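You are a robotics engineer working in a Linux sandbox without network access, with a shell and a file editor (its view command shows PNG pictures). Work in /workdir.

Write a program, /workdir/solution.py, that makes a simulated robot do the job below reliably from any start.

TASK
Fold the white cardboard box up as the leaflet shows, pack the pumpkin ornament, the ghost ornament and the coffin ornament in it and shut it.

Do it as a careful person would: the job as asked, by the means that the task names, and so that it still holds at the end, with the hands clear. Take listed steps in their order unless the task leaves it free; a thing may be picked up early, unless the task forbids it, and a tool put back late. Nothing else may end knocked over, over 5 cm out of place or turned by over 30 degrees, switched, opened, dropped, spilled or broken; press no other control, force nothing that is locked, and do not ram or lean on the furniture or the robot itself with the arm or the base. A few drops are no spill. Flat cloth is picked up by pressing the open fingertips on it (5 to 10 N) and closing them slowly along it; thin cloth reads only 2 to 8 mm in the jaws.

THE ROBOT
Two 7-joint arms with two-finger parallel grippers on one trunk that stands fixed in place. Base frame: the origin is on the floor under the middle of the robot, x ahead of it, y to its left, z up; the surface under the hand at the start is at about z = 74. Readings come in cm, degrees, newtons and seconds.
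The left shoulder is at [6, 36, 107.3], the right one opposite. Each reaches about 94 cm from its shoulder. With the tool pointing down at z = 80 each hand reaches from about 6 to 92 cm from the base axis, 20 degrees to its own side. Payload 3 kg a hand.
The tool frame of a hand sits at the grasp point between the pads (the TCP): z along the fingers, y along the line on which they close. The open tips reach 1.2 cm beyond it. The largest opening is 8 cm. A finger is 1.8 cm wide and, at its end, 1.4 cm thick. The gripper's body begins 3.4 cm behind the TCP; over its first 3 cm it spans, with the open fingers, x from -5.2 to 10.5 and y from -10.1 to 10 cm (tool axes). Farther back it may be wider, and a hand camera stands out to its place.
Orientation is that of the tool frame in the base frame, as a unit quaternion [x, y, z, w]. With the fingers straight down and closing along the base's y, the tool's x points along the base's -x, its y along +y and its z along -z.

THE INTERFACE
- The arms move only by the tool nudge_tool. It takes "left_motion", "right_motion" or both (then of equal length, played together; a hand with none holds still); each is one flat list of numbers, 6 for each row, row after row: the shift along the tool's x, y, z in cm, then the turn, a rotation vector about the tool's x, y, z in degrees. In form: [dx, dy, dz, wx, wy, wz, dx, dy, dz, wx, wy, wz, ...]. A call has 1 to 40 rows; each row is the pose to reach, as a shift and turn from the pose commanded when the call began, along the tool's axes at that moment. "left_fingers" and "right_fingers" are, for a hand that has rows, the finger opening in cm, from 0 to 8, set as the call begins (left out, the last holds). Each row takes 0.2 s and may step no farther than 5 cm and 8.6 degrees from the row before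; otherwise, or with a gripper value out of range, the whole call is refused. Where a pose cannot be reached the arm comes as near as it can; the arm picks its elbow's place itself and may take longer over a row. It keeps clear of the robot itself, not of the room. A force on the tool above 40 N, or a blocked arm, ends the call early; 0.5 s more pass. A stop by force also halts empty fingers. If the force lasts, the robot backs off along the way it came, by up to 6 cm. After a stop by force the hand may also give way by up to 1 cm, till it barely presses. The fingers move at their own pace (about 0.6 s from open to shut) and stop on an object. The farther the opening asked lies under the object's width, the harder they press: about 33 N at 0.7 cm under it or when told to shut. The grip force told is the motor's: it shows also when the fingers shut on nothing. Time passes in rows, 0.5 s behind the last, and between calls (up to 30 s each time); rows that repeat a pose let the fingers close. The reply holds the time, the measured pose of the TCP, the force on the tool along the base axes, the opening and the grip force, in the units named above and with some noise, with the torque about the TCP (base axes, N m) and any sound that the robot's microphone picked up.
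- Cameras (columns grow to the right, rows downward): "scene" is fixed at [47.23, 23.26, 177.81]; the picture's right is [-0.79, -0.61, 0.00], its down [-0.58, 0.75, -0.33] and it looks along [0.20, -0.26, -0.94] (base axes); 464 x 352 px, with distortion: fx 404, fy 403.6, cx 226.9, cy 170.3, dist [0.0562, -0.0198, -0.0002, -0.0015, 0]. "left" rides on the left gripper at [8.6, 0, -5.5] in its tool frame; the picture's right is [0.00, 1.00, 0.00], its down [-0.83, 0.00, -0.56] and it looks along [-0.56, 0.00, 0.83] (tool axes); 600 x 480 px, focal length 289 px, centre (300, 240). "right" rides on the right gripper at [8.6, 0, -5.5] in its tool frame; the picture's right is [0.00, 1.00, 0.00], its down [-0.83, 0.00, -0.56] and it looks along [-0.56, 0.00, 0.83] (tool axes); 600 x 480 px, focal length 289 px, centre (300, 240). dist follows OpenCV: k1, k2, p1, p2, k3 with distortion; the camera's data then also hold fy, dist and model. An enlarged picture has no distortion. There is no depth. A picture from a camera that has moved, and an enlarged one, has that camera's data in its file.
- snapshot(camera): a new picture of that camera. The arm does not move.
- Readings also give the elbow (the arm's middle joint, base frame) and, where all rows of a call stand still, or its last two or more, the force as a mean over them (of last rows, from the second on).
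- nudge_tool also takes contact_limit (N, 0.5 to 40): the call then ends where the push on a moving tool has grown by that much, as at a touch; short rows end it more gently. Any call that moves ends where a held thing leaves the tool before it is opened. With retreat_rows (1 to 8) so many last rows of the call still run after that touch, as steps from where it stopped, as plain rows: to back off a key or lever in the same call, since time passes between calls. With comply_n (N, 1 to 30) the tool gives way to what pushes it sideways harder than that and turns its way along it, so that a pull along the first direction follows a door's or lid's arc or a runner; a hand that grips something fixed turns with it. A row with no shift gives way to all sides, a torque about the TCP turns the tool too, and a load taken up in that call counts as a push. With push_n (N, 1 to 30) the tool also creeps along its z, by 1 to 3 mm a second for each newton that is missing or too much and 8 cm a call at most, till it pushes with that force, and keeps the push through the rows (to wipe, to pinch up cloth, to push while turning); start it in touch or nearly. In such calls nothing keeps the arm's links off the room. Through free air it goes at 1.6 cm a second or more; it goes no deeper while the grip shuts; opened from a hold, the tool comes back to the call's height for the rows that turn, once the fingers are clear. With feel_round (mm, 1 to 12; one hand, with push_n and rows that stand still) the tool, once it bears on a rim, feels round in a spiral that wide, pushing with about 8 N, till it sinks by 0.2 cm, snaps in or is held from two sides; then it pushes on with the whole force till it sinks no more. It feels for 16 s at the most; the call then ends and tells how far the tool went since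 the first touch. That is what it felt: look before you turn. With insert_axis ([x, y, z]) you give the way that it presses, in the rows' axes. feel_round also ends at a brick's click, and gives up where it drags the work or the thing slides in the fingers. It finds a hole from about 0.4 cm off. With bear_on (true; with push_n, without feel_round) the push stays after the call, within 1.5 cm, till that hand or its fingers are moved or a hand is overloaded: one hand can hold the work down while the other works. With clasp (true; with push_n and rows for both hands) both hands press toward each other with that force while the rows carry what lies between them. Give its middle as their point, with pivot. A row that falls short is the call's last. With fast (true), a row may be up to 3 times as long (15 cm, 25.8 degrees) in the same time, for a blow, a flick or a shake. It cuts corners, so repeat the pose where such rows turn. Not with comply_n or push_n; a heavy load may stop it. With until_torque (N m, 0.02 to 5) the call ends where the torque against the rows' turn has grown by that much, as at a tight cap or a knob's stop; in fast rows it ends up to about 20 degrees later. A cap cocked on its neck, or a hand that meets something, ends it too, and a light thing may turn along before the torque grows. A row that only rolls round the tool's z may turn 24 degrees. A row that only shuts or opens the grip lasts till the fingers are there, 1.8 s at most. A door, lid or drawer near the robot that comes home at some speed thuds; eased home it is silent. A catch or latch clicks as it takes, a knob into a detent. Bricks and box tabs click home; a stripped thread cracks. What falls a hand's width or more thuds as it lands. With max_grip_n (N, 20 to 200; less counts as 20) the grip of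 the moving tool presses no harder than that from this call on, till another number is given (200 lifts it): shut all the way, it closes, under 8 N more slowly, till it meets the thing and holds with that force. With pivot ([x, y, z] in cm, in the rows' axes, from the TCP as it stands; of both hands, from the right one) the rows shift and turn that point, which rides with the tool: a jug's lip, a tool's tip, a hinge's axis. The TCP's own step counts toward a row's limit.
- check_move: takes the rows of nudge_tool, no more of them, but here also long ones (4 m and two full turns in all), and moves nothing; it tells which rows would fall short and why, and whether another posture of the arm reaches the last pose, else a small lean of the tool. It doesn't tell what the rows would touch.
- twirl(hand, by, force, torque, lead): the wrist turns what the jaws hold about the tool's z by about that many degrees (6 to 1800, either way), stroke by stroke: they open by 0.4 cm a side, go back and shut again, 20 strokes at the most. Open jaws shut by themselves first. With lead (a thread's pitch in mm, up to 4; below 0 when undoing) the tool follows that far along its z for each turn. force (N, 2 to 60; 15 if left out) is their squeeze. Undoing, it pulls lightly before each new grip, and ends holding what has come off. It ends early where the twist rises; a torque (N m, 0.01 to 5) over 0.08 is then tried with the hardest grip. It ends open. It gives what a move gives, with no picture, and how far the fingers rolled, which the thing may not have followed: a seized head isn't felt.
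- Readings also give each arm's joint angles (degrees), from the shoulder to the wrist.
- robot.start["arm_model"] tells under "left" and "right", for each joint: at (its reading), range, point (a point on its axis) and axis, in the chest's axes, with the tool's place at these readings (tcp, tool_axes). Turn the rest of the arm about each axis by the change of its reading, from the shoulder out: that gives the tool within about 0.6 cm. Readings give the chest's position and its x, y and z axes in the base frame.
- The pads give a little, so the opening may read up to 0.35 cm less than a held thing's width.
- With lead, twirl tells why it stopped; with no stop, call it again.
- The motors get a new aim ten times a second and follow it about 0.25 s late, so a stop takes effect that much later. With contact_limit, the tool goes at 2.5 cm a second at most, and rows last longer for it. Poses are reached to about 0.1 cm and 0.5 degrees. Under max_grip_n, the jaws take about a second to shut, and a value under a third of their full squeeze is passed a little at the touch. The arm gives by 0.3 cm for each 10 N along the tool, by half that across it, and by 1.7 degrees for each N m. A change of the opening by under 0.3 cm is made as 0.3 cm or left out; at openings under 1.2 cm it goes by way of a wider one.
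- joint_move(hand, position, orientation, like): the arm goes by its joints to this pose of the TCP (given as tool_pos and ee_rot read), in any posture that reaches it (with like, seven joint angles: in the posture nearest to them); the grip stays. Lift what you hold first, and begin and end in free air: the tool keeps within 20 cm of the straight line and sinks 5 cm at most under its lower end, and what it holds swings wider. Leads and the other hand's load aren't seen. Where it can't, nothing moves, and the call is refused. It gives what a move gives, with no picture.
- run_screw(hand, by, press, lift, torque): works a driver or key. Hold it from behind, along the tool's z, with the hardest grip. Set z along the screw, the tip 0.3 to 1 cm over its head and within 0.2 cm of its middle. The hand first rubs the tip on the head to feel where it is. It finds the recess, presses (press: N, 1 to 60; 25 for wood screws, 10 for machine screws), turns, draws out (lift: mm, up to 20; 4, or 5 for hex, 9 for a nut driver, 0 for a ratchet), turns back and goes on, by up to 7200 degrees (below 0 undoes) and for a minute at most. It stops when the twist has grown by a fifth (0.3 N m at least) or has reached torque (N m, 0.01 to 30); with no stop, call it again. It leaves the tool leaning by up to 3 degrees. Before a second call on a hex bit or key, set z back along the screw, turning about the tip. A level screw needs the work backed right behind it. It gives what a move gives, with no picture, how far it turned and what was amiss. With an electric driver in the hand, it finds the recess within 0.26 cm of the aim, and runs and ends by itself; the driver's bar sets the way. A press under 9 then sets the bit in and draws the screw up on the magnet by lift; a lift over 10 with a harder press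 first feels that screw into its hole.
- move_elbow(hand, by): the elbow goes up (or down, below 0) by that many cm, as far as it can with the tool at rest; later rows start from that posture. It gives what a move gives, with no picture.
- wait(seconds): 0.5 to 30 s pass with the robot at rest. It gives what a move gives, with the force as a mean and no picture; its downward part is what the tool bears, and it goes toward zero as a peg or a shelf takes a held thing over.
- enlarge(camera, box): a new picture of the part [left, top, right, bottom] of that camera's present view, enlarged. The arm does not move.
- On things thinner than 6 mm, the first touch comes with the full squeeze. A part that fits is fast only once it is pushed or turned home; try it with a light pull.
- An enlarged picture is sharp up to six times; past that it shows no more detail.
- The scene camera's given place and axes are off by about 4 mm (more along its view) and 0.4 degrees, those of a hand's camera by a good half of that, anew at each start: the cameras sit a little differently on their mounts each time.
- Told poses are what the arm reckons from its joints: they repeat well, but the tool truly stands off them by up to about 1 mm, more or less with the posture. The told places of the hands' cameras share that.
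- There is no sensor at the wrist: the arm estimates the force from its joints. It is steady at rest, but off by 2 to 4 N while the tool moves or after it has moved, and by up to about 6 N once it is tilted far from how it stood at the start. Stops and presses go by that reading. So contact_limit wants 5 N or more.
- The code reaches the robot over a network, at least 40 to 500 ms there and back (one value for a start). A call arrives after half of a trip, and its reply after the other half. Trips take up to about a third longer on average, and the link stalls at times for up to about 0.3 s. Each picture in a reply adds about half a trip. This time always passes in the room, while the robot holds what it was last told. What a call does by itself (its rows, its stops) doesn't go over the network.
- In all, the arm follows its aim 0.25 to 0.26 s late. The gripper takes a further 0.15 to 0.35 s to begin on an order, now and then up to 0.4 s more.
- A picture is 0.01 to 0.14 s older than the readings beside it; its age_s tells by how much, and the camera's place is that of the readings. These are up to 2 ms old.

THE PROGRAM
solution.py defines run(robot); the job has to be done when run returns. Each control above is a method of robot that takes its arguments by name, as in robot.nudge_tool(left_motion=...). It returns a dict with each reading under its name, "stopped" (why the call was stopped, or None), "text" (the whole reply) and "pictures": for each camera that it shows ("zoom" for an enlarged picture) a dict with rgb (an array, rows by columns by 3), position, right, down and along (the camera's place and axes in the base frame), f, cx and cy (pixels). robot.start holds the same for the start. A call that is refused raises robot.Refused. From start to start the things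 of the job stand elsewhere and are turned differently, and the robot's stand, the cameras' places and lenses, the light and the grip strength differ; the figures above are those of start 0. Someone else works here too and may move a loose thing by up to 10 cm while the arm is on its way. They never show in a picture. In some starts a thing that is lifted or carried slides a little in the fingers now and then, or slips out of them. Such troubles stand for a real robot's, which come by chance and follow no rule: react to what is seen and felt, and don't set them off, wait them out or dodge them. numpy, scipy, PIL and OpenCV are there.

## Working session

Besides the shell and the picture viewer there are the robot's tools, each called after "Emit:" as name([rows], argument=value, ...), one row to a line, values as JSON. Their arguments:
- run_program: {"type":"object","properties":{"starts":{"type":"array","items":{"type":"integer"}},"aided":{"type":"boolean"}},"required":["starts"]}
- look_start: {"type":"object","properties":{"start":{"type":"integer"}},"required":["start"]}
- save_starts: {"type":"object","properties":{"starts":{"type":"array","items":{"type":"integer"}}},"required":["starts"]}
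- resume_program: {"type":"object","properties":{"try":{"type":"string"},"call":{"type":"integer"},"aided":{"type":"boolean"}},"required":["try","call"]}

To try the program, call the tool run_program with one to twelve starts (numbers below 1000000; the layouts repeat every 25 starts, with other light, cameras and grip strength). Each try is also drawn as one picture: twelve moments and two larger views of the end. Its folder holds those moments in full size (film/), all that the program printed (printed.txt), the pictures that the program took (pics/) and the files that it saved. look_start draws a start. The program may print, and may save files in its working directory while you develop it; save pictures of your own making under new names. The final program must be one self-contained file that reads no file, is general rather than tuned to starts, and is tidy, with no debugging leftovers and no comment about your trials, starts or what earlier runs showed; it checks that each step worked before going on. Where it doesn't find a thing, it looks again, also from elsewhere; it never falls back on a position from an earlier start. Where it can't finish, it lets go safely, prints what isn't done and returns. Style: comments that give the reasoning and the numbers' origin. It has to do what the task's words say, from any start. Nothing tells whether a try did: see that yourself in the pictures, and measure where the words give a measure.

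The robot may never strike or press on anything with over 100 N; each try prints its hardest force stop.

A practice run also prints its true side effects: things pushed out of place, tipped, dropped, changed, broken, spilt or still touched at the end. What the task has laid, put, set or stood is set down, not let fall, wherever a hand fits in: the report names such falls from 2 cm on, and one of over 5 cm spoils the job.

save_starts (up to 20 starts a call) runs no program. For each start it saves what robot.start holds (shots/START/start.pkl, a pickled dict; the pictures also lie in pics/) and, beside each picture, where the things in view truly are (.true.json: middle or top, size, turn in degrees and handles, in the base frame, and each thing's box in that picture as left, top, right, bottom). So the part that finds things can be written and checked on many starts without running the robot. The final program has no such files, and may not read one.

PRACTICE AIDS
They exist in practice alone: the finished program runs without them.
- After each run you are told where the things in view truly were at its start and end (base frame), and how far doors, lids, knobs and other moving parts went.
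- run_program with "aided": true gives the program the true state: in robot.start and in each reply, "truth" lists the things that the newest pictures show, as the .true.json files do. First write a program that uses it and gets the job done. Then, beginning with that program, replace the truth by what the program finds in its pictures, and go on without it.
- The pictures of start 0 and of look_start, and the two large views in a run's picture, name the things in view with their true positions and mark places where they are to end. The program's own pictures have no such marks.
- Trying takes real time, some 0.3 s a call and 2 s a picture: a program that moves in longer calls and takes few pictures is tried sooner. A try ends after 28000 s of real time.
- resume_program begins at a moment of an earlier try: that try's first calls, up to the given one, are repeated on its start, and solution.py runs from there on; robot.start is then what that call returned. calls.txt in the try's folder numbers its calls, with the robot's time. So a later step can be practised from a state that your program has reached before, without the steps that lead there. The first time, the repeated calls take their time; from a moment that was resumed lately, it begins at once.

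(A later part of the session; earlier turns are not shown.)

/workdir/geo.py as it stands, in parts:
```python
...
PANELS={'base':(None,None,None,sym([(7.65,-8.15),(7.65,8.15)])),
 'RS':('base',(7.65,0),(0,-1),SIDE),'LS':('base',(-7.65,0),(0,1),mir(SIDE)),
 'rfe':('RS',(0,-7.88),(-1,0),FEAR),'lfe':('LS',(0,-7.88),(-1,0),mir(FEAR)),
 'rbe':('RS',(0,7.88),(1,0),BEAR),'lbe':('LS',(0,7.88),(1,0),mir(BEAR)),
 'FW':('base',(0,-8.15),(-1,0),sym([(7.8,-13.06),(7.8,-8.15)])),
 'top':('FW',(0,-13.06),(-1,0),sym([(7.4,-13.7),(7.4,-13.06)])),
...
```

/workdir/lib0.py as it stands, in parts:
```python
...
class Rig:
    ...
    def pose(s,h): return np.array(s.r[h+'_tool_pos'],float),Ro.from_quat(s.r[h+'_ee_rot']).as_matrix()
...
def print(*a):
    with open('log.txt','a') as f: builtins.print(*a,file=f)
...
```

```bash
cd /workdir && ls && cat lib0.py && cat geo.py && cat check.py && cat e7.py
```

```text
check.py
e1.py
e2.py
e3.py
e4.py
e5.py
e6.py
e7.py
geo.py
last.sh
lib0.py
log.txt
mont.py
o1.py
ortho.py
pics
runs
shots
solution.py
start0
v
import numpy as np, json, pickle, time
from scipy.spatial.transform import Rotation as Ro
np.set_printoptions(precision=2,suppress=True,linewidth=160)
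def unit(v):
    v=np.asarray(v,float); return v/np.linalg.norm(v)
def rot(axis,deg): return Ro.from_rotvec(unit(axis)*deg,degrees=True).as_matrix()
def frame(z,x):
    z=unit(z); x=np.asarray(x,float); x=unit(x-z*(x@z)); return np.column_stack([x,np.cross(z,x),z])
DOWN=frame([0,0,-1],[-1,0,0])
HANDS=('left','right')
class Rig:
    strict=True
    def __init__(s,robot):
        s.robot=robot; s.r=robot.start; s.cmd={}; s.n=0
        for h in HANDS: s.cmd[h]=s.pose(h)
    def pose(s,h): return np.array(s.r[h+'_tool_pos'],float),Ro.from_quat(s.r[h+'_ee_rot']).as_matrix()
    def force(s,h): return np.array(s.r[h+'_force'])
    def dense(s,start,way,step,turn):
        out=[];p0,R0=start
        for p,R in way:
            p=np.asarray(p,float); rv=Ro.from_matrix(R0.T@R).as_rotvec(degrees=True)
            n=max(1,int(np.ceil(max(np.linalg.norm(p-p0)/step,np.linalg.norm(rv)/turn)-1e-6)))
            for i in range(1,n+1): out.append((p0+(p-p0)*i/n,R0@Ro.from_rotvec(rv*i/n,degrees=True).as_matrix()))
            p0,R0=p,R
        return out
    def go(s,left=None,right=None,step=3.5,turn=8,lf=None,rf=None,hold=0,**kw):
        ways={h:w for h,w in zip(HANDS,(left,right)) if w is not None}
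        fing={'left':lf,'right':rf}
        for h in HANDS:
            if fing[h] is not None and h not in ways: ways[h]=[s.cmd[h]]
        rows={h:s.dense(s.cmd[h],w,step,turn) for h,w in ways.items()}
        n=max(map(len,rows.values()))+hold
        for h in rows: rows[h]+=[rows[h][-1]]*(n-len(rows[h]))
        for a in range(0,n,40):
            args=dict(kw)
            for h in rows:
                p0,R0=s.cmd[h]; flat=[]
                for p,R in rows[h][a:a+40]:
                    flat+=list(R0.T@(p-p0))+list(Ro.from_matrix(R0.T@R).as_rotvec(degrees=True))
                args[h+'_motion']=[round(float(v),4) for v in flat]
                if fing[h] is not None and a==0: args[h+'_fingers']=fing[h]
            s.r=s.robot.nudge_tool(**args); s.n+=1
            if s.r['stopped']:
                print('STOP',s.r['stopped'])
                for h in rows: s.cmd[h]=s.pose(h)
                return False
            for h in rows: s.cmd[h]=rows[h][a:a+40][-1]
            short=[l for l in s.r['text'].split('\n') if 'out of reach' in l]
            if short:
                print('SHORT',short)
                if s.strict: s.show(); raise SystemError('short')
                for h in rows:
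                    if any(l.startswith(h) for l in short): s.cmd[h]=s.pose(h)
                return False
        return True
    def sync(s,h): s.cmd[h]=s.pose(h)
    def one(s,h,way,f=None,**kw):
        return s.go(**{h:way,h[0]+'f':f},**kw)
    def snap(s,cam):
        s.n+=1; r=s.robot.snapshot(camera=cam); s.truth=r.get('truth'); return r['pictures'][cam]
    def zoom(s,cam,box):
        s.n+=1; r=s.robot.enlarge(camera=cam,box=[int(v) for v in box]); s.truth=r.get('truth'); return r['pictures']['zoom']
    def show(s,tag=''):
        t=f'[{s.n}] {tag} t={s.r["t"]}'
        for h in HANDS:
            p,R=s.pose(h); c,C=s.cmd[h]
            t+=f' | {h[0]} p{p} e{p-c} {np.degrees(Ro.from_matrix(R.T@C).magnitude()):.1f}d F{s.force(h)} w{s.r[h+"_grip_width"]}'
        print(t)
def project(pic,P):
    d=np.asarray(P,float)-pic['position']; z=d@pic['along']; x=d@pic['right']/z; y=d@pic['down']/z
    if 'dist' in pic and pic['dist'] is not None:
        k1,k2,p1,p2,k3=pic['dist']; r2=x*x+y*y; g=1+k1*r2+k2*r2**2+k3*r2**3
        x,y=x*g+2*p1*x*y+p2*(r2+2*x*x),y*g+p1*(r2+2*y*y)+2*p2*x*y
    return np.stack([pic['cx']+pic['f']*x,pic['cy']+pic.get('fy',pic['f'])*y],-1)
def loadpic(f):
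    from PIL import Image
    d=json.load(open(f[:-4]+'.json'))
    for k in ('position','right','down','along'): d[k]=np.array(d[k])
    d['rgb']=np.array(Image.open(f).convert('RGB')); return d
SH={'right back ear':'rbe','left back ear':'lbe','right front ear':'rfe','left front ear':'lfe','right side':'RS','left side':'LS','right lid wing':'rw','left lid wing':'lw','lid flap':'flap','back wall':'BW','front wall':'FW','lid':'lid','wall top':'top','inner wall':'IW'}
def things(r):
    t=r.get('truth') or []
    if isinstance(t,dict): t=t.get('things',[])
    return {x['name'].replace('white cardboard box ','').replace('white cardboard box','box'):x for x in t}
def tr(r):
    T=things(r); b=T.get('box')
    return (f"box{b['centre']} y{b['yaw']} t{b['tilt']} " if b else '')+' '.join(f"{v}={T[k]['now']:.0f}" for k,v in SH.items() if k in T)
def boxframe(r):
    T=things(r); b=T['box']; a=np.radians(b['yaw'])
    return np.array([b['centre'][0],b['centre'][1],74.0]),rot([0,0,1],b['yaw'])
import builtins
def print(*a):
    with open('log.txt','a') as f: builtins.print(*a,file=f)
def tippts(w):
    return np.array([[x,s*(w/2+y),1.18] for x in (-.9,.9) for s in (-1,1) for y in (0,1.38)])
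from lib0 import unit,rot,frame,DOWN,np,Ro,pickle
T=0.28
def mir(P): return [(-x,y) for x,y in P][::-1]
def sym(P): return P+mir(P)
SIDE=[(7.65,-7.88),(12.55,-7.88),(12.55,7.88),(7.65,7.88)]
FEAR=[(8.0,-7.88),(8.0,-13.8),(11.37,-13.8),(12.36,-11.82),(12.36,-7.88)]
BEAR=[(8.0,7.88),(12.36,7.88),(12.36,11.45),(11.37,13.43),(8.0,13.43)]
WING=[(7.29,13.7),(8.04,13.85),(8.85,14.38),(9.72,15.3),(10.53,16.6),(11.31,18.17),(11.31,26.03),(7.29,27.62)]
# name: parent, pivot, axis, outline
PANELS={'base':(None,None,None,sym([(7.65,-8.15),(7.65,8.15)])),
 'RS':('base',(7.65,0),(0,-1),SIDE),'LS':('base',(-7.65,0),(0,1),mir(SIDE)),
 'rfe':('RS',(0,-7.88),(-1,0),FEAR),'lfe':('LS',(0,-7.88),(-1,0),mir(FEAR)),
 'rbe':('RS',(0,7.88),(1,0),BEAR),'lbe':('LS',(0,7.88),(1,0),mir(BEAR)),
 'FW':('base',(0,-8.15),(-1,0),sym([(7.8,-13.06),(7.8,-8.15)])),
 'top':('FW',(0,-13.06),(-1,0),sym([(7.4,-13.7),(7.4,-13.06)])),
 'IW':('top',(0,-13.7),(-1,0),sym([(7.09,-18.45),(7.4,-13.7)])),
 'BW':('base',(0,8.15),(1,0),sym([(7.65,8.15),(7.65,13.06)])),
 'lid':('BW',(0,13.06),(1,0),sym([(7.29,13.06),(7.29,28.28)])),
 'rw':('lid',(7.29,0),(0,-1),WING),'lw':('lid',(-7.29,0),(0,1),mir(WING)),
 'flap':('lid',(0,28.28),(1,0),sym([(6.71,28.28),(5.55,32.38)]))}
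def panel_tf(A):
    out={}
    for n,(par,pv,ax,_) in PANELS.items():
        if par is None: out[n]=(np.eye(3),np.zeros(3)); continue
        R=rot([*ax,0],A.get(n,0)); p=np.array([*pv,T/2]); Rp,tp=out[par]
        out[n]=(Rp@R,Rp@(p-R@p)+tp)
    return out
def panel_pts(A):
    tf=panel_tf(A)
    return {n:np.array([(x,y,z) for z in (0,T) for x,y in PANELS[n][3]])@tf[n][0].T+tf[n][1] for n in PANELS}
def boxp(x,y,z): return np.array([(a,b,c) for a in x for b in y for c in z],float)
def hand_parts(w):
    P={}
    for s,n in ((1,'+'),(-1,'-')):
        P['tip'+n]=boxp((-.9,.9),(s*w/2,s*(w/2+1.38)),(-.65,1.18))
        P['fin'+n]=np.vstack([boxp((-.92,.92),(s*w/2,s*(w/2+1.5)),(-.65,)),boxp((-1.05,1.05),(s*w/2,s*(w/2+2.5)),(-2.3,-3.4))])
    P['body']=np.vstack([boxp((-1.7,1.7),(-9.3,9.3),(-3.4,)),boxp((-2.1,2.1),(-10.2,10.2),(-4.4,)),boxp((-2.6,2.6),(-9.6,9.6),(-10.5,)),boxp((-3.2,3.2),(-2,2),(-9.5,-10.5))])
    P['block']=boxp((-5.2,-2),(-1.8,1.8),(-8.1,-4.5))
    P['cam']=boxp((-1.25,1.25),(-1.25,1.25),(-1.25,1.25))@rot([0,1,0],-34).T+[9.1,0,-6.6]
    P['stalk']=np.vstack([boxp((2.6,),(-.5,.5),(-10,-9)),boxp((8.5,),(-.5,.5),(-7.8,-6.8))])
    a=np.arange(8)*np.pi/4
    P['l7']=np.array([(4.6*np.cos(t),4.6*np.sin(t),z) for t in a for z in (-10.8,-17)])
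    return P
AM=pickle.load(open('/workdir/shots/0/start.pkl','rb'))['arm_model']
def fk(h,q,full=False):
    m=AM[h]; R=np.eye(3); t=np.zeros(3); pts=[];axs=[]
    for i in range(7):
        p=np.array(m['point'][i])+[0,0,107.3]; a=np.array(m['axis'][i])
        pts.append(R@p+t); axs.append(R@a)
        Q=rot(a,q[i]-m['at'][i]); t=R@(p-Q@p)+t; R=R@Q
    p=R@(np.array(m['tcp'])+[0,0,107.3])+t; U,_,V=np.linalg.svd(np.array(m['tool_axes']).T); Rt=R@U@V
    return (p,Rt,np.array(pts),np.array(axs)) if full else (p,Rt)
def ik(h,p,R,q0=None,it=80):
    m=AM[h]; q=np.array(m['at'] if q0 is None else q0,float); lo,hi=np.array(m['range']).T
    for k in range(it):
        pc,Rc,pts,axs=fk(h,q,True)
        e=np.r_[p-pc,20*Ro.from_matrix(R@Rc.T).as_rotvec()]
        if np.linalg.norm(e)<.02: break
        J=np.vstack([np.cross(axs,pc-pts).T,20*axs.T])
        d=np.degrees(J.T@np.linalg.solve(J@J.T+4*np.eye(6),e)); d*=min(1,15/np.abs(d).max())
        q=np.clip(q+d,lo,hi)
    return q,np.linalg.norm(e)
def arm_caps(h,q):
    p,R,pts,axs=fk(h,q,True); E,Wc=pts[3],pts[4]; f=unit(axs[4]); f=f*np.sign(f@(Wc-E)); a6=unit(axs[5])*(1 if h=='right' else -1)
    o=Wc-38.4*f; top=p-R[:,2]*20.7
    return {'fore':(o,o+f*13,6),'plate':(Wc-f*17+a6*6.5,Wc+a6*7.2,3.2),'wrist':(Wc-a6*1,Wc+a6*5.5,5),'l6':(top+R[:,2]*3,top-R[:,2]*4,4.8),'upper':(pts[0],E,6.5)}
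from geo import *
from scipy.spatial import ConvexHull
from scipy.optimize import nnls
import cv2
def cdist(A,B):
    """distance between convex hulls (0 if they overlap)"""
    lb=np.linalg.norm(np.maximum(0,np.maximum(A.min(0)-B.max(0),B.min(0)-A.max(0))))
    if lb>4: return lb
    c=A.mean(0); M=np.zeros((5,len(A)+len(B))); M[:3]=np.vstack([A-c,c-B]).T; M[3,:len(A)]=1e3; M[4,len(A):]=1e3
    x,_=nnls(M,[0,0,0,1e3,1e3],maxiter=2000); return np.linalg.norm(M[:3]@x)
def placed(pose,w): return {n:P@pose[1].T+pose[0] for n,P in hand_parts(w).items()}
def segd(a,b,c,d):
    t=np.linspace(0,1,12)[:,None]; return np.linalg.norm((a+(b-a)*t)[:,None]-(c+(d-c)*t)[None],axis=2).min()
def clear(hands,A,lim=.5):
    """hands: {name:(pose in box frame,w)}; returns list of (dist,what) below lim"""
    PP=panel_pts(A); H={k:placed(*v) for k,v in hands.items()}; out=[]
    for k,parts in H.items():
        for n,P in parts.items():
            if P[:,2].min()<lim: out.append((P[:,2].min(),f'{k}.{n}|mat'))
            for m,Q in PP.items():
                d=cdist(P,Q)
                if d<lim: out.append((d,f'{k}.{n}|{m}'))
    if len(H)==2:
        a,b=H
        for n,P in H[a].items():
            for m,Q in H[b].items():
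                d=cdist(P,Q)
                if d<max(lim,1): out.append((d,f'{a}.{n}|{b}.{m}'))
    return out
def arms(O,B,poses,Q):
    """IK for {hand:pose in box frame}; Q holds last joints. returns text"""
    t='';C={}
    for h,(p,R) in poses.items():
        q,e=ik(h,O+B@p,B@R,Q.get(h)); Q[h]=q; lo,hi=np.array(AM[h]['range']).T; mg=np.minimum(q-lo,hi-q); mg[3]=min(mg[3],q[3]-27)
        t+=f'{h[0]}:'+(f'FAIL{e:.1f}' if e>.1 else 'ok')+f'(j{mg.argmin()+1}:{mg.min():.0f}) '; C[h]=arm_caps(h,q)
    if len(C)==2:
        d=min((segd(a[0],a[1],b[0],b[1])-a[2]-b[2],n+'|'+m) for n,a in C['left'].items() for m,b in C['right'].items()); t+=f'arm {d[0]:.1f} {d[1]}'
    return t
def fmt(c): return ' '.join(f'{n}:{d:.1f}' for d,n in sorted(c))
def draw(hands,A,az=30,el=25,size=420,span=40,c=(0,0,5)):
    v=np.array([np.cos(np.radians(el))*np.sin(np.radians(az)),-np.cos(np.radians(el))*np.cos(np.radians(az)),np.sin(np.radians(el))]); r=unit(np.cross([0,0,1],v)); u=np.cross(v,r)
    im=np.full((size,size,3),255,np.uint8); zb=np.full((size,size),-1e9); items=[(P,(200,190,150)) for P in panel_pts(A).values()]
    for i,(k,hv) in enumerate(hands.items()): items+=[(P,((120,160,255),(255,130,130))[i]) for P in placed(*hv).values()]
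    for P,col in items:
        h=ConvexHull(P); S=np.c_[((P-c)@r/span+.5)*size,(.5-(P-c)@u/span)*size,(P-c)@v]
        for s,eq in zip(h.simplices,h.equations):
            if eq[:3]@v<1e-3: continue
            m=np.zeros((size,size),np.uint8); cv2.fillConvexPoly(m,np.int32(S[s,:2]*16),1,shift=4); ys,xs=np.nonzero(m)
            co=np.linalg.lstsq(np.c_[S[s,:2],np.ones(3)],S[s,2],rcond=None)[0]; z=np.clip(co[0]*xs+co[1]*ys+co[2],S[s,2].min(),S[s,2].max()); k=z>zb[ys,xs]
            zb[ys[k],xs[k]]=z[k]; im[ys[k],xs[k]]=np.array(col)*(.6+.4*eq[:3]@unit(v+u*.8+r*.4))
    return im
def run(robot):
    g=Rig(robot)
    O,B=boxframe(g.r); print(O)
    W=lambda p:O+B@np.array(p,float)
    RL=B@rot([1,0,0],-45)@frame([0,0,-1],[0,-1,0])
    def S(t):
        T=things(g.r)
        print(t,'F',g.force('right'),'box',T['box']['centre'],T['box']['yaw'],T['box']['tilt'],'LS',T['left side']['now'] if 'left side' in T else None)
    g.go(left=[(W([3.5,3,10]),RL),(W([3.5,3,2.5]),RL)],lf=5)
    g.go(left=[(W([3.5,3,1.9]),RL)],step=.4)
    g.go(left=[g.cmd['left']],hold=10,push_n=25,bear_on=True,insert_axis=list(RL.T@[0,0,-1])); g.show()
    O,B=boxframe(g.r)
    R=rot([0,1,0],-3)@rot([1,0,0],20)@frame([0,0,-1],[0,-1,0]); s=np.sign(R[0,1])
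    def L(x,z,w=8): return (W(np.array([x,-2,z])-R@[.9,-s*w/2,1.18]),B@R)
    def arc(th,d): return (-7.65-(4.9-d)*np.cos(np.radians(th)),.1+(4.9-d)*np.sin(np.radians(th)))
    g.go(right=[L(-14,8),L(-13.3,1)],rf=8)
    g.go(right=[L(-13.,.1)],step=.3); S('down')
    for d in (0,.15,.3):
        g.go(right=[L(*arc(0,d))],step=.1,hold=2); S(f' d{d}')
    for th in (3,8,14,20,26,32):
        g.go(right=[L(*arc(th,d))],step=.15,hold=2); S(f' th{th}')
    g.go(right=[L(-13.3,arc(th,d)[1]),L(-13.3,.5)],step=.5,hold=2); S('released')
    g.go(right=[L(-12.2,.5)],step=.3,hold=2); S('again')
    for th in (30,45,60):
        x,z=arc(th,0); g.go(right=[L(x,z-1)],step=.3,hold=2); S(f' th{th}')
    g.go(right=[L(x-1.5,z-1.5)],step=.5,hold=2); S('released')
    g.go(right=[L(x-1.5,z-1.5,3)],rf=3,step=.7,hold=3); S('narrow')
    for th in (75,90,100,110):
        x,z=arc(th,.6); g.go(right=[L(x-.14,min(z,3.5),3)],step=.3,hold=2); S(f' th{th}')
        g.go(right=[L(x-2,3,3)],step=.5,hold=2); S('   released')
    for i in range(2):
        g.r=robot.wait(seconds=15); S('wait')
```

```bash
cd /workdir && ls runs/ runs/016_start13 runs/016_start13/* | head -80; cat last.sh; cat mont.py; cat ortho.py; ls shots/0 shots/0/pics
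```

```text
runs/016_start13/calls.txt
runs/016_start13/film.png
runs/016_start13/log.txt
runs/016_start13/printed.txt
runs/016_start13/solution.py

runs/:
003_start0
004_start0
005_start0
006_start13
007_start13
008_start13
009_start13
010_start13
011_start13
012_start13
013_start13
014_start13
015_start13
016_start13

runs/016_start13:
calls.txt
film
film.png
log.txt
pics
printed.txt
solution.py

runs/016_start13/film:
00_16s.png
01_22s.png
02_29s.png
03_41s.png
04_47s.png
05_53s.png
06_60s.png
07_65s.png
08_70s.png
09_98s.png
10_114s.png
11_114s.png

runs/016_start13/pics:
014_left.json
014_left.png
#!/bin/bash
cat $(ls -d /workdir/runs/* | tail -1)/log.txt | cut -c1-${1:-200}
import sys
from PIL import Image
def mont(files,cols,out='v/a.png',scale=1.0,rot=0):
    ims=[Image.open(f).convert('RGB').rotate(rot,expand=True) for f in files]
    W=int(max(i.size[0] for i in ims)*scale);H=int(max(i.size[1] for i in ims)*scale)
    rows=(len(ims)+cols-1)//cols
    o=Image.new('RGB',(W*cols,H*rows))
    for i,m in enumerate(ims):
        o.paste(m.resize((int(m.size[0]*scale),int(m.size[1]*scale)),Image.LANCZOS),((i%cols)*W,(i//cols)*H))
    o.save(out)
if __name__=='__main__':
    mont(sys.argv[3:],int(sys.argv[1]),scale=float(sys.argv[2]))
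from lib0 import *
import cv2
def ortho(pic,O,ex,ey,xr,yr,ppc,grid=1):
    xs=np.arange(xr[0],xr[1],1/ppc); ys=np.arange(yr[1],yr[0],-1/ppc)
    X,Y=np.meshgrid(xs,ys); P=np.asarray(O)+X[...,None]*np.asarray(ex)+Y[...,None]*np.asarray(ey)
    u=project(pic,P).astype(np.float32)-0.5
    im=cv2.remap(pic['rgb'],u[...,0],u[...,1],cv2.INTER_CUBIC)
    if grid:
        ov=im.copy()
        for x in np.arange(np.ceil(xr[0]),xr[1],grid):
            c=int(round((x-xr[0])*ppc)); cv2.line(ov,(c,0),(c,im.shape[0]),(255,0,0) if round(x)%5==0 else (0,120,255),1)
        for y in np.arange(np.ceil(yr[0]),yr[1],grid):
            c=int(round((yr[1]-y)*ppc)); cv2.line(ov,(0,c),(im.shape[1],c),(255,0,0) if round(y)%5==0 else (0,120,255),1)
        im=cv2.addWeighted(im,.7,ov,.3,0)
        for x in np.arange(np.ceil(xr[0]),xr[1],grid):
            if ppc>35 or round(x)%5==0: cv2.putText(im,str(int(x)),(int((x-xr[0])*ppc)+2,12),0,.4,(255,255,0),1)
        for y in np.arange(np.ceil(yr[0]),yr[1],grid):
            if ppc>35 or round(y)%5==0: cv2.putText(im,str(int(y)),(2,int((yr[1]-y)*ppc)-2),0,.4,(255,255,0),1)
    return im
def save(im,f='v/a.png'): cv2.imwrite(f,im[...,::-1])
shots/0:
pics
start.pkl

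shots/0/pics:
000_left.json
000_left.png
000_left.true.json
000_right.json
000_right.png
000_right.true.json
000_scene.json
000_scene.png
000_scene.true.json
```

View /workdir/start0/pics/000_scene.png

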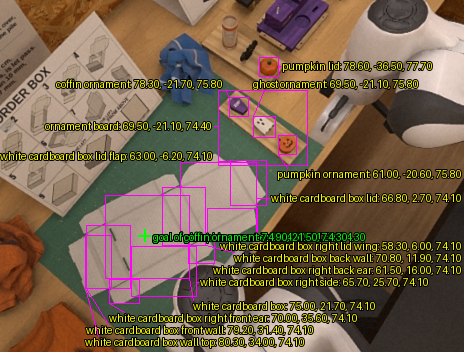

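View /workdir/runs/016_start13/film.png

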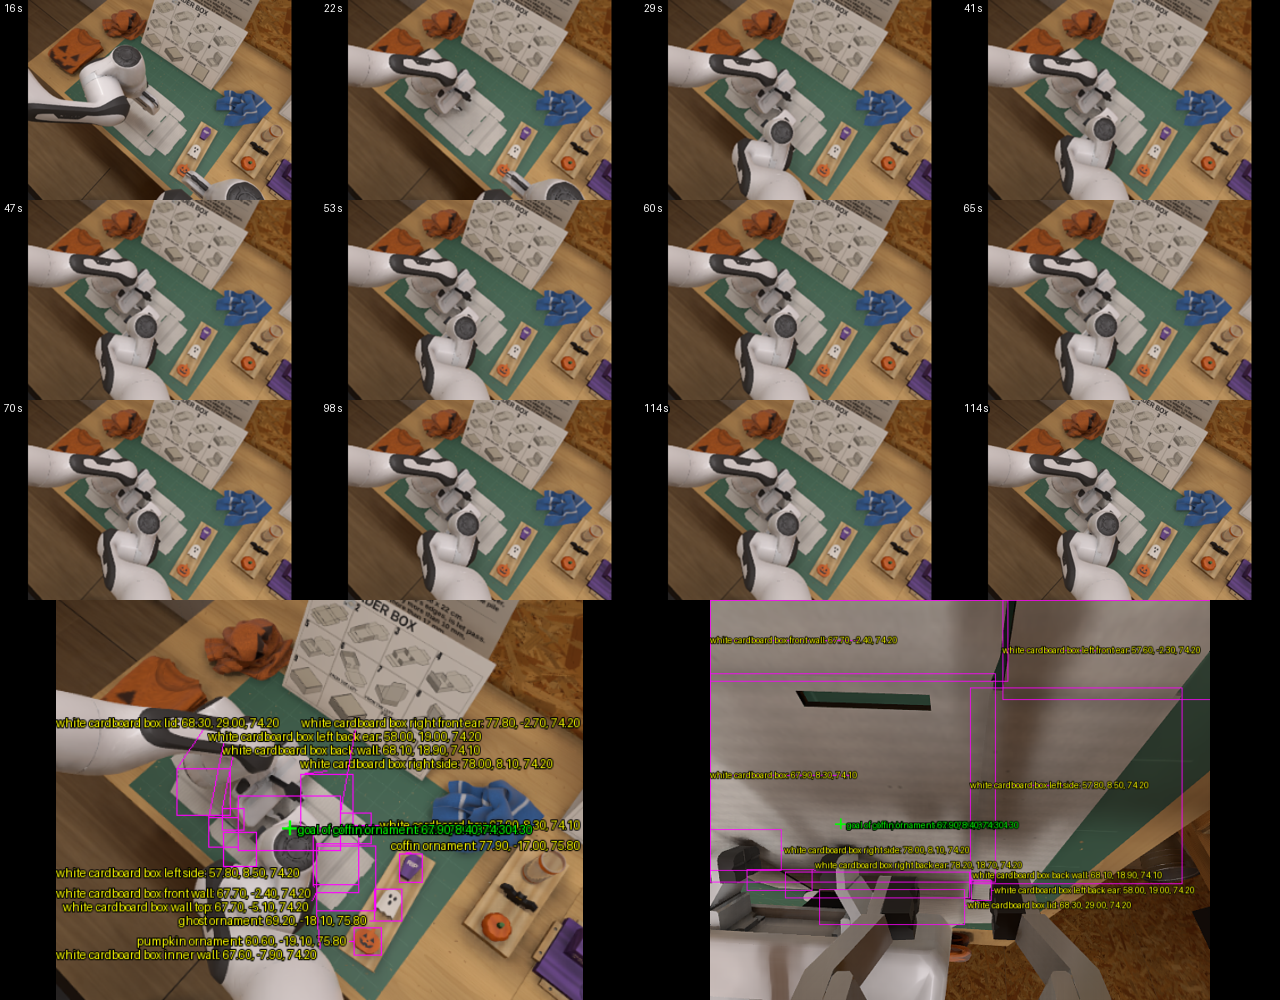

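```bash
cd /workdir && cat runs/016_start13/log.txt; cat runs/013_start13/log.txt | cut -c1-200; python3 -c "
import json
for t in json.load(open('shots/13/pics/000_scene.true.json')) if isinstance(json.load(open('shots/13/pics/000_scene.true.json')),list) else json.load(open('shots/13/pics/000_scene.true.json'))['things']: print(t)
" | cut -c1-420
```

```text
[67.6  8.3 74. ]
[3]  t=24.8 | l p[71.22 11.29 75.67] e[ 0.07  0.05 -0.23] 0.4d F[-8.2  5.  24.5] w4.99 | r p[ 54.91 -30.   100.09] e[-0.07  0.    0.04] 0.0d F[ 1.5 -0.5 -0.2] w8.01
down F [ 0.6 -0.1  1.1] box [67.7, 8.3, 74.1] -1.0 0 LS 0.0
 d0 F [-0.4 -0.2  2.7] box [67.7, 8.3, 74.1] -1.0 0 LS 0.0
 d0.15 F [-2.5 -1.9  1.4] box [67.7, 8.3, 74.1] -1.0 0 LS -0.0
 d0.3 F [-4.3 -1.3  1.6] box [67.8, 8.3, 74.1] -1.0 0 LS -0.0
 th3 F [-3.9 -0.8 -0.4] box [67.8, 8.3, 74.1] -1.0 0 LS 1.3
 th8 F [-3.5 -0.9 -1.6] box [67.8, 8.3, 74.1] -1.0 0 LS 5.4
 th14 F [-5.3 -1.3 -0.6] box [67.9, 8.3, 74.1] -1.0 0 LS 9.9
 th20 F [1.6 0.9 0.4] box [67.9, 8.3, 74.1] -1.0 0 LS -0.0
 th26 F [-0.2  0.9  1.2] box [67.9, 8.3, 74.1] -1.0 0 LS -0.0
 th32 F [0.2 0.3 0.2] box [67.9, 8.3, 74.1] -1.0 0 LS 0.0
released F [0.5 0.2 1.7] box [67.9, 8.3, 74.1] -1.0 0 LS 0.0
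again F [-0.4  0.8  0.3] box [67.9, 8.3, 74.1] -1.0 0 LS 0.0
 th30 F [1.5 0.4 0.6] box [67.9, 8.3, 74.1] -1.0 0 LS 0.0
 th45 F [1.1 1.1 0.1] box [67.9, 8.3, 74.1] -1.0 0 LS 0.0
 th60 F [ 1.1 -0.2 -0.1] box [67.9, 8.3, 74.1] -1.0 0 LS 0.0
released F [-0.1  0.  -0.1] box [67.9, 8.3, 74.1] -1.0 0 LS 0.0
narrow F [1.1 1.1 0.8] box [67.9, 8.3, 74.1] -1.0 0 LS 0.0
 th75 F [ 0.8 -0.9  0.6] box [67.9, 8.3, 74.1] -1.0 0 LS 0.0
   released F [-0.2 -1.3  0.1] box [67.9, 8.3, 74.1] -1.0 0 LS 0.0
 th90 F [0.2 0.4 0.7] box [67.9, 8.3, 74.1] -1.0 0 LS 0.0
   released F [0.3 0.3 0.1] box [67.9, 8.3, 74.1] -1.0 0 LS 0.0
 th100 F [0.2 0.5 0.4] box [67.9, 8.3, 74.1] -1.0 0 LS 0.0
   released F [1.5 0.2 0.6] box [67.9, 8.3, 74.1] -1.0 0 LS 0.0
 th110 F [-0.1  0.2  1. ] box [67.9, 8.3, 74.1] -1.0 0 LS 0.0
   released F [ 1.  -0.4  0.6] box [67.9, 8.3, 74.1] -1.0 0 LS 0.0
wait F [ 0.9 -0.3  0.7] box [67.9, 8.3, 74.1] -1.0 0 LS 0.0
wait F [ 0.9 -0.5  0.6] box [67.9, 8.3, 74.1] -1.0 0 LS 0.0
[67.6  8.3 74. ]
[1]  t=20.5 | l p[71.74 13.27 76.52] e[0.05 0.04 0.02] 0.1d F[-0.4  2.3  0. ] w4.99 | r p[ 54.96 -30.01 100.06] e[-0.02 -0.01  0.01] 0.0d F[ 1.1 -0.6  0.4] w8.01
[5]  t=29.0 | l p[71.9  12.74 75.72] e[ 0.21 -0.49 -0.18] 0.2d F[-2.   6.7 13.9] w4.99 | r p[53.41  5.14 76.45] e[ 0.06 -0.01 -0.04] 0.1d F[0.1 0.  0.8] w0.0
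 x-12.6 F [0.2 0.1 0.3] box [67.8, 7.9, 74.1] -1.0 0 LS 0.0
 x-12.4 F [-2.2  0.4  0. ] box [67.9, 7.8, 74.1] -1.0 0 LS 0.0
 x-12.3 F [-3.   0.4  0.2] box [67.9, 7.8, 74.1] -1.0 0 LS 0.0
 x-12.2 F [-3.8 -0.6 -0.3] box [67.9, 7.8, 74.1] 0.0 0 LS 0.0
 x-12.1 F [-5.2 -0.4  0.8] box [68.0, 7.7, 74.1] 0.0 0 LS 0.0
 z0.2 F [-6.1 -0.6 -0.5] box [68.0, 7.7, 74.1] 0.0 0 LS 0.0
 z0.5 F [-4.8  0.3 -1.4] box [68.0, 7.7, 74.1] 0.0 0 LS 3.2
 z1 F [-7.2 -1.  -2. ] box [68.1, 7.7, 74.1] 0.0 0 LS 9.3
 z1.5 F [-10.6  -5.   -1.9] box [68.3, 7.7, 74.1] 1.0 0 LS 13.3
 z1.8 F [-12.2  -6.9   0.4] box [69.2, 8.1, 74.1] 3.0 0 LS 16.8
push -9.2 F [-11.6  -7.1   0.8] box [69.9, 8.4, 74.1] 6.0 0 LS 15.8
   back F [0.4 1.1 0.7] box [69.8, 8.3, 74.1] 6.0 0 LS 3.5
push -8.5 F [ 0.6  0.2 -0.2] box [69.8, 8.3, 74.1] 6.0 0 LS 3.5
   back F [-0.1 -0.6  0.6] box [69.8, 8.3, 74.1] 6.0 0 LS 3.5
push -7.8 F [0.8 0.5 0. ] box [69.7, 8.2, 74.1] 6.0 0 LS 3.5
   back F [ 0.2 -1.1  0.8] box [69.7, 8.2, 74.1] 6.0 0 LS 3.5
push -7 F [ 1.2  1.3 -0.3] box [69.7, 8.2, 74.1] 6.0 0 LS 3.5
   back F [0.3 0.6 0.5] box [69.7, 8.2, 74.1] 6.0 0 LS 3.5
push -6 F [-0.1  0.6  0.7] box [69.7, 8.2, 74.1] 6.0 0 LS 3.5
   back F [ 0.9 -0.7 -0.6] box [69.7, 8.2, 74.1] 6.0 0 LS 3.5
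push -5 F [-0.3 -0.2  0.9] box [69.7, 8.2, 74.1] 6.0 0 LS 3.5
   back F [ 1.7 -0.2  1.2] box [69.7, 8.2, 74.1] 6.0 0 LS 3.5
push -4.3 F [ 0.4  1.4 -0.2] box [69.7, 8.1, 74.1] 6.0 0 LS 3.5
   back F [1.  0.4 0.5] box [69.7, 8.1, 74.1] 6.0 0 LS 3.5
wait F [0.9 0.3 0.6] box [69.7, 8.1, 74.1] 6.0 0 LS 3.5
wait F [1.  0.2 0.7] box [69.7, 8.1, 74.1] 6.0 0 LS 3.5
wait F [0.8 0.2 0.6] box [69.7, 8.1, 74.1] 6.0 0 LS 3.5
{'name': 'white cardboard box', 'centre': [71.7, 7.2, 74.1], 'size': [15.3, 16.3, 0.3], 'yaw': 1.0, 'tilt': 0, 'foot_top_z': [74.0, 74.3], 'box': [173, 154, 263, 237]}
{'name': 'pumpkin ornament', 'centre': [60.6, -19.1, 75.8], 'size': [5.1, 4.8, 1.8], 'yaw': -83.0, 'tilt': 0, 'foot_top_z': [74.9, 76.7], 'box': [262, 301, 275, 312]}
{'name': 'white cardboard box inside', 'top': [71.7, 7.4, 74.3], 'size': [12.6, 12.6], 'yaw': 1.0}
{'name': 'ghost ornament', 'centre': [69.2, -18.1, 75.8], 'size': [4.2, 5.4, 1.8], 'yaw': -83.0, 'tilt': 0, 'foot_top_z': [74.9, 76.7], 'box': [280, 254, 304, 282]}
{'name': 'coffin ornament', 'centre': [77.9, -17.0, 75.8], 'size': [3.8, 5.4, 1.8], 'yaw': -83.0, 'tilt': 0, 'foot_top_z': [74.9, 76.7], 'box': [302, 223, 322, 248]}
{'name': 'white cardboard box left back ear', 'centre': [61.5, 17.7, 74.1], 'handles': [[62.5, 19.8, 74.1]], 'moves': 'turns', 'axis': [1.0, 0.01, 0.0], 'pivot': [61.5, 15.0, 74.1], 'now': 0.0, 'shut_open': [90.0, 0.0], 'box': [148, 184, 173, 210]}
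{'name': 'ornament board', 'centre': [69.2, -18.1, 74.4], 'size': [8.0, 26.0, 0.9], 'yaw': -83.0, 'tilt': 0, 'foot_top_z': [74.0, 74.9], 'box': [249, 213, 335, 326]}
{'name': 'white cardboard box left lid wing', 'centre': [62.4, 28.2, 74.1], 'handles': [[61.0, 29.3, 74.1]], 'moves': 'turns', 'axis': [-0.01, 1.0, 0.0], 'pivot': [64.3, 27.9, 74.1], 'now': 0.0, 'shut_open': [90.0, 0.0], 'box': [113, 153, 158, 184]}
{'name': 'white cardboard box left side', 'centre': [61.6, 7.1, 74.1], 'moves': 'turns', 'axis': [-0.01, 1.0, 0.0], 'pivot': [64.0, 7.2, 74.1], 'now': -0.0, 'shut_open': [90.0, 0.0], 'box': [161, 197, 222, 252]}
{'name': 'white cardboard box back wall', 'centre': [71.6, 17.9, 74.1], 'moves': 'turns', 'axis': [1.0, 0.01, 0.0], 'pivot': [71.6, 15.4, 74.1], 'now': -0.0, 'shut_open': [90.0, 0.0], 'box': [159, 143, 213, 196]}
{'name': 'white cardboard box lid', 'centre': [71.5, 28.0, 74.1], 'moves': 'turns', 'axis': [1.0, 0.01, 0.0], 'pivot': [71.6, 20.3, 74.1], 'now': 0.0, 'shut_open': [90.0, 0.0], 'box': [138, 112, 198, 183]}
{'name': 'white cardboard box left front ear', 'centre': [61.7, -3.6, 74.1], 'handles': [[62.7, -5.9, 74.1]], 'moves': 'turns', 'axis': [-1.0, -0.01, 0.0], 'pivot': [61.6, -0.7, 74.1], 'now': -0.0, 'shut_open': [90.0, 0.0], 'box': [210, 237, 241, 264]}
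{'name': 'pumpkin lid', 'centre': [78.6, -36.5, 77.7], 'size': [5.5, 5.5, 5.1], 'yaw': -90.0, 'tilt': 0, 'foot_top_z': [75.2, 80.3], 'box': [375, 275, 402, 301]}
{'name': 'white cardboard box inner wall', 'centre': [71.8, -8.9, 74.1], 'handles': [[71.9, -10.5, 74.1]], 'moves': 'turns', 'axis': [-1.0, -0.01, 0.0], 'pivot': [71.8, -6.5, 74.1], 'now': 0.0, 'shut_open': [90.0, 0.0], 'box': [242, 206, 295, 263]}
{'name': 'white cardboard box wall top', 'centre': [71.8, -6.2, 74.1], 'moves': 'turns', 'axis': [-1.0, -0.01, 0.0], 'pivot': [71.8, -5.8, 74.1], 'now': -0.0, 'shut_open': [90.0, 0.0], 'box': [239, 204, 280, 250]}
{'name': 'white cardboard box front wall', 'centre': [71.8, -3.4, 74.1], 'moves': 'turns', 'axis': [-1.0, -0.01, 0.0], 'pivot': [71.8, -0.9, 74.1], 'now': -0.0, 'shut_open': [90.0, 0.0], 'box': [224, 192, 279, 251]}
```

```bash
cd /workdir
python3 - <<'E'
import json
from check import *
for s in range(25):
    T=json.load(open(f'shots/{s}/pics/000_scene.true.json')); T=T if isinstance(T,list) else T['things']
    D={t['name']:t for t in T}; b=D.get('white cardboard box'); o=D.get('ornament board')
    builtin=__builtins__
    print(s,b and (b['centre'],b['yaw'],b['size']),o and (o['centre'][:2],o['yaw']))
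# area centroid
A=0;M=np.zeros(2)
for n,v in PANELS.items():
    P=np.array(v[3],np.float32); m=cv2.moments(P); A+=abs(m['m00']); M+=abs(m['m00'])*np.array([m['m10'],m['m01']])/m['m00']
print(A,M/A)
E
```

```text
0 ([75.0, 21.7, 74.1], 157.0, [15.3, 16.3, 0.3]) ([69.5, -21.1], -94.0)
1 ([73.7, 24.5, 74.1], 161.0, [15.3, 16.3, 0.3]) ([69.0, -20.7], -72.0)
2 ([69.1, 23.2, 74.1], -180.0, [15.3, 16.3, 0.3]) ([66.6, -19.9], -107.0)
3 ([72.1, 22.9, 74.1], 167.0, [15.3, 16.3, 0.3]) ([66.7, -19.9], -101.0)
4 ([71.7, 18.3, 74.1], 173.0, [15.3, 16.3, 0.3]) ([68.6, -20.4], -80.0)
5 ([69.8, 8.2, 74.1], -169.0, [15.3, 16.3, 0.3]) ([66.7, -30.6], -103.0)
6 ([69.9, 18.0, 74.1], -175.0, [15.3, 16.3, 0.3]) ([69.6, -20.1], -95.0)
7 ([67.4, 16.0, 74.1], -173.0, [15.3, 16.3, 0.3]) ([69.4, -21.1], -88.0)
8 ([66.5, 21.2, 74.1], 166.0, [15.3, 16.3, 0.3]) ([66.2, -20.7], -79.0)
9 ([70.4, 23.5, 74.1], 171.0, [15.3, 16.3, 0.3]) ([72.9, -22.0], -87.0)
10 ([74.2, 13.9, 74.1], 156.0, [15.3, 16.3, 0.3]) ([72.7, -23.1], -95.0)
11 ([67.1, 22.7, 74.1], 174.0, [15.3, 16.3, 0.3]) ([66.7, -19.8], -88.0)
12 ([73.1, 16.3, 74.1], 151.0, [15.3, 16.3, 0.3]) ([70.8, -23.0], -99.0)
13 ([71.7, 7.2, 74.1], 1.0, [15.3, 16.3, 0.3]) ([69.2, -18.1], -83.0)
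14 ([65.5, 20.1, 74.1], 170.0, [15.3, 16.3, 0.3]) ([72.4, -20.0], -84.0)
15 ([65.0, 12.5, 74.1], 157.0, [15.3, 16.3, 0.3]) None
16 ([68.6, 11.3, 74.1], 147.0, [15.3, 16.3, 0.3]) ([72.8, -23.3], 97.0)
17 ([64.8, 13.8, 74.1], -149.0, [15.3, 16.3, 0.3]) ([70.1, -30.7], 77.0)
18 ([62.2, 15.0, 74.1], 180.0, [15.3, 16.3, 0.3]) ([67.2, -27.6], -82.0)
19 ([69.5, 10.4, 74.1], 146.0, [15.3, 16.3, 0.3]) ([63.7, -27.6], -79.0)
20 ([68.1, 6.0, 74.1], 43.0, [15.3, 16.3, 0.3]) ([70.0, -20.9], 91.0)
21 ([62.7, 15.2, 74.1], 159.0, [15.3, 16.3, 0.3]) ([66.5, -24.9], -72.0)
22 ([71.0, 11.6, 74.1], 18.0, [15.3, 16.3, 0.3]) ([72.0, -21.2], -68.0)
23 ([70.9, 19.7, 74.1], -174.0, [15.3, 16.3, 0.3]) ([67.9, -20.4], -104.0)
24 ([65.1, 20.4, 74.1], 164.0, [15.3, 16.3, 0.3]) ([66.8, -25.0], -91.0)
1095.4911468328487 [-0.    6.18]
```

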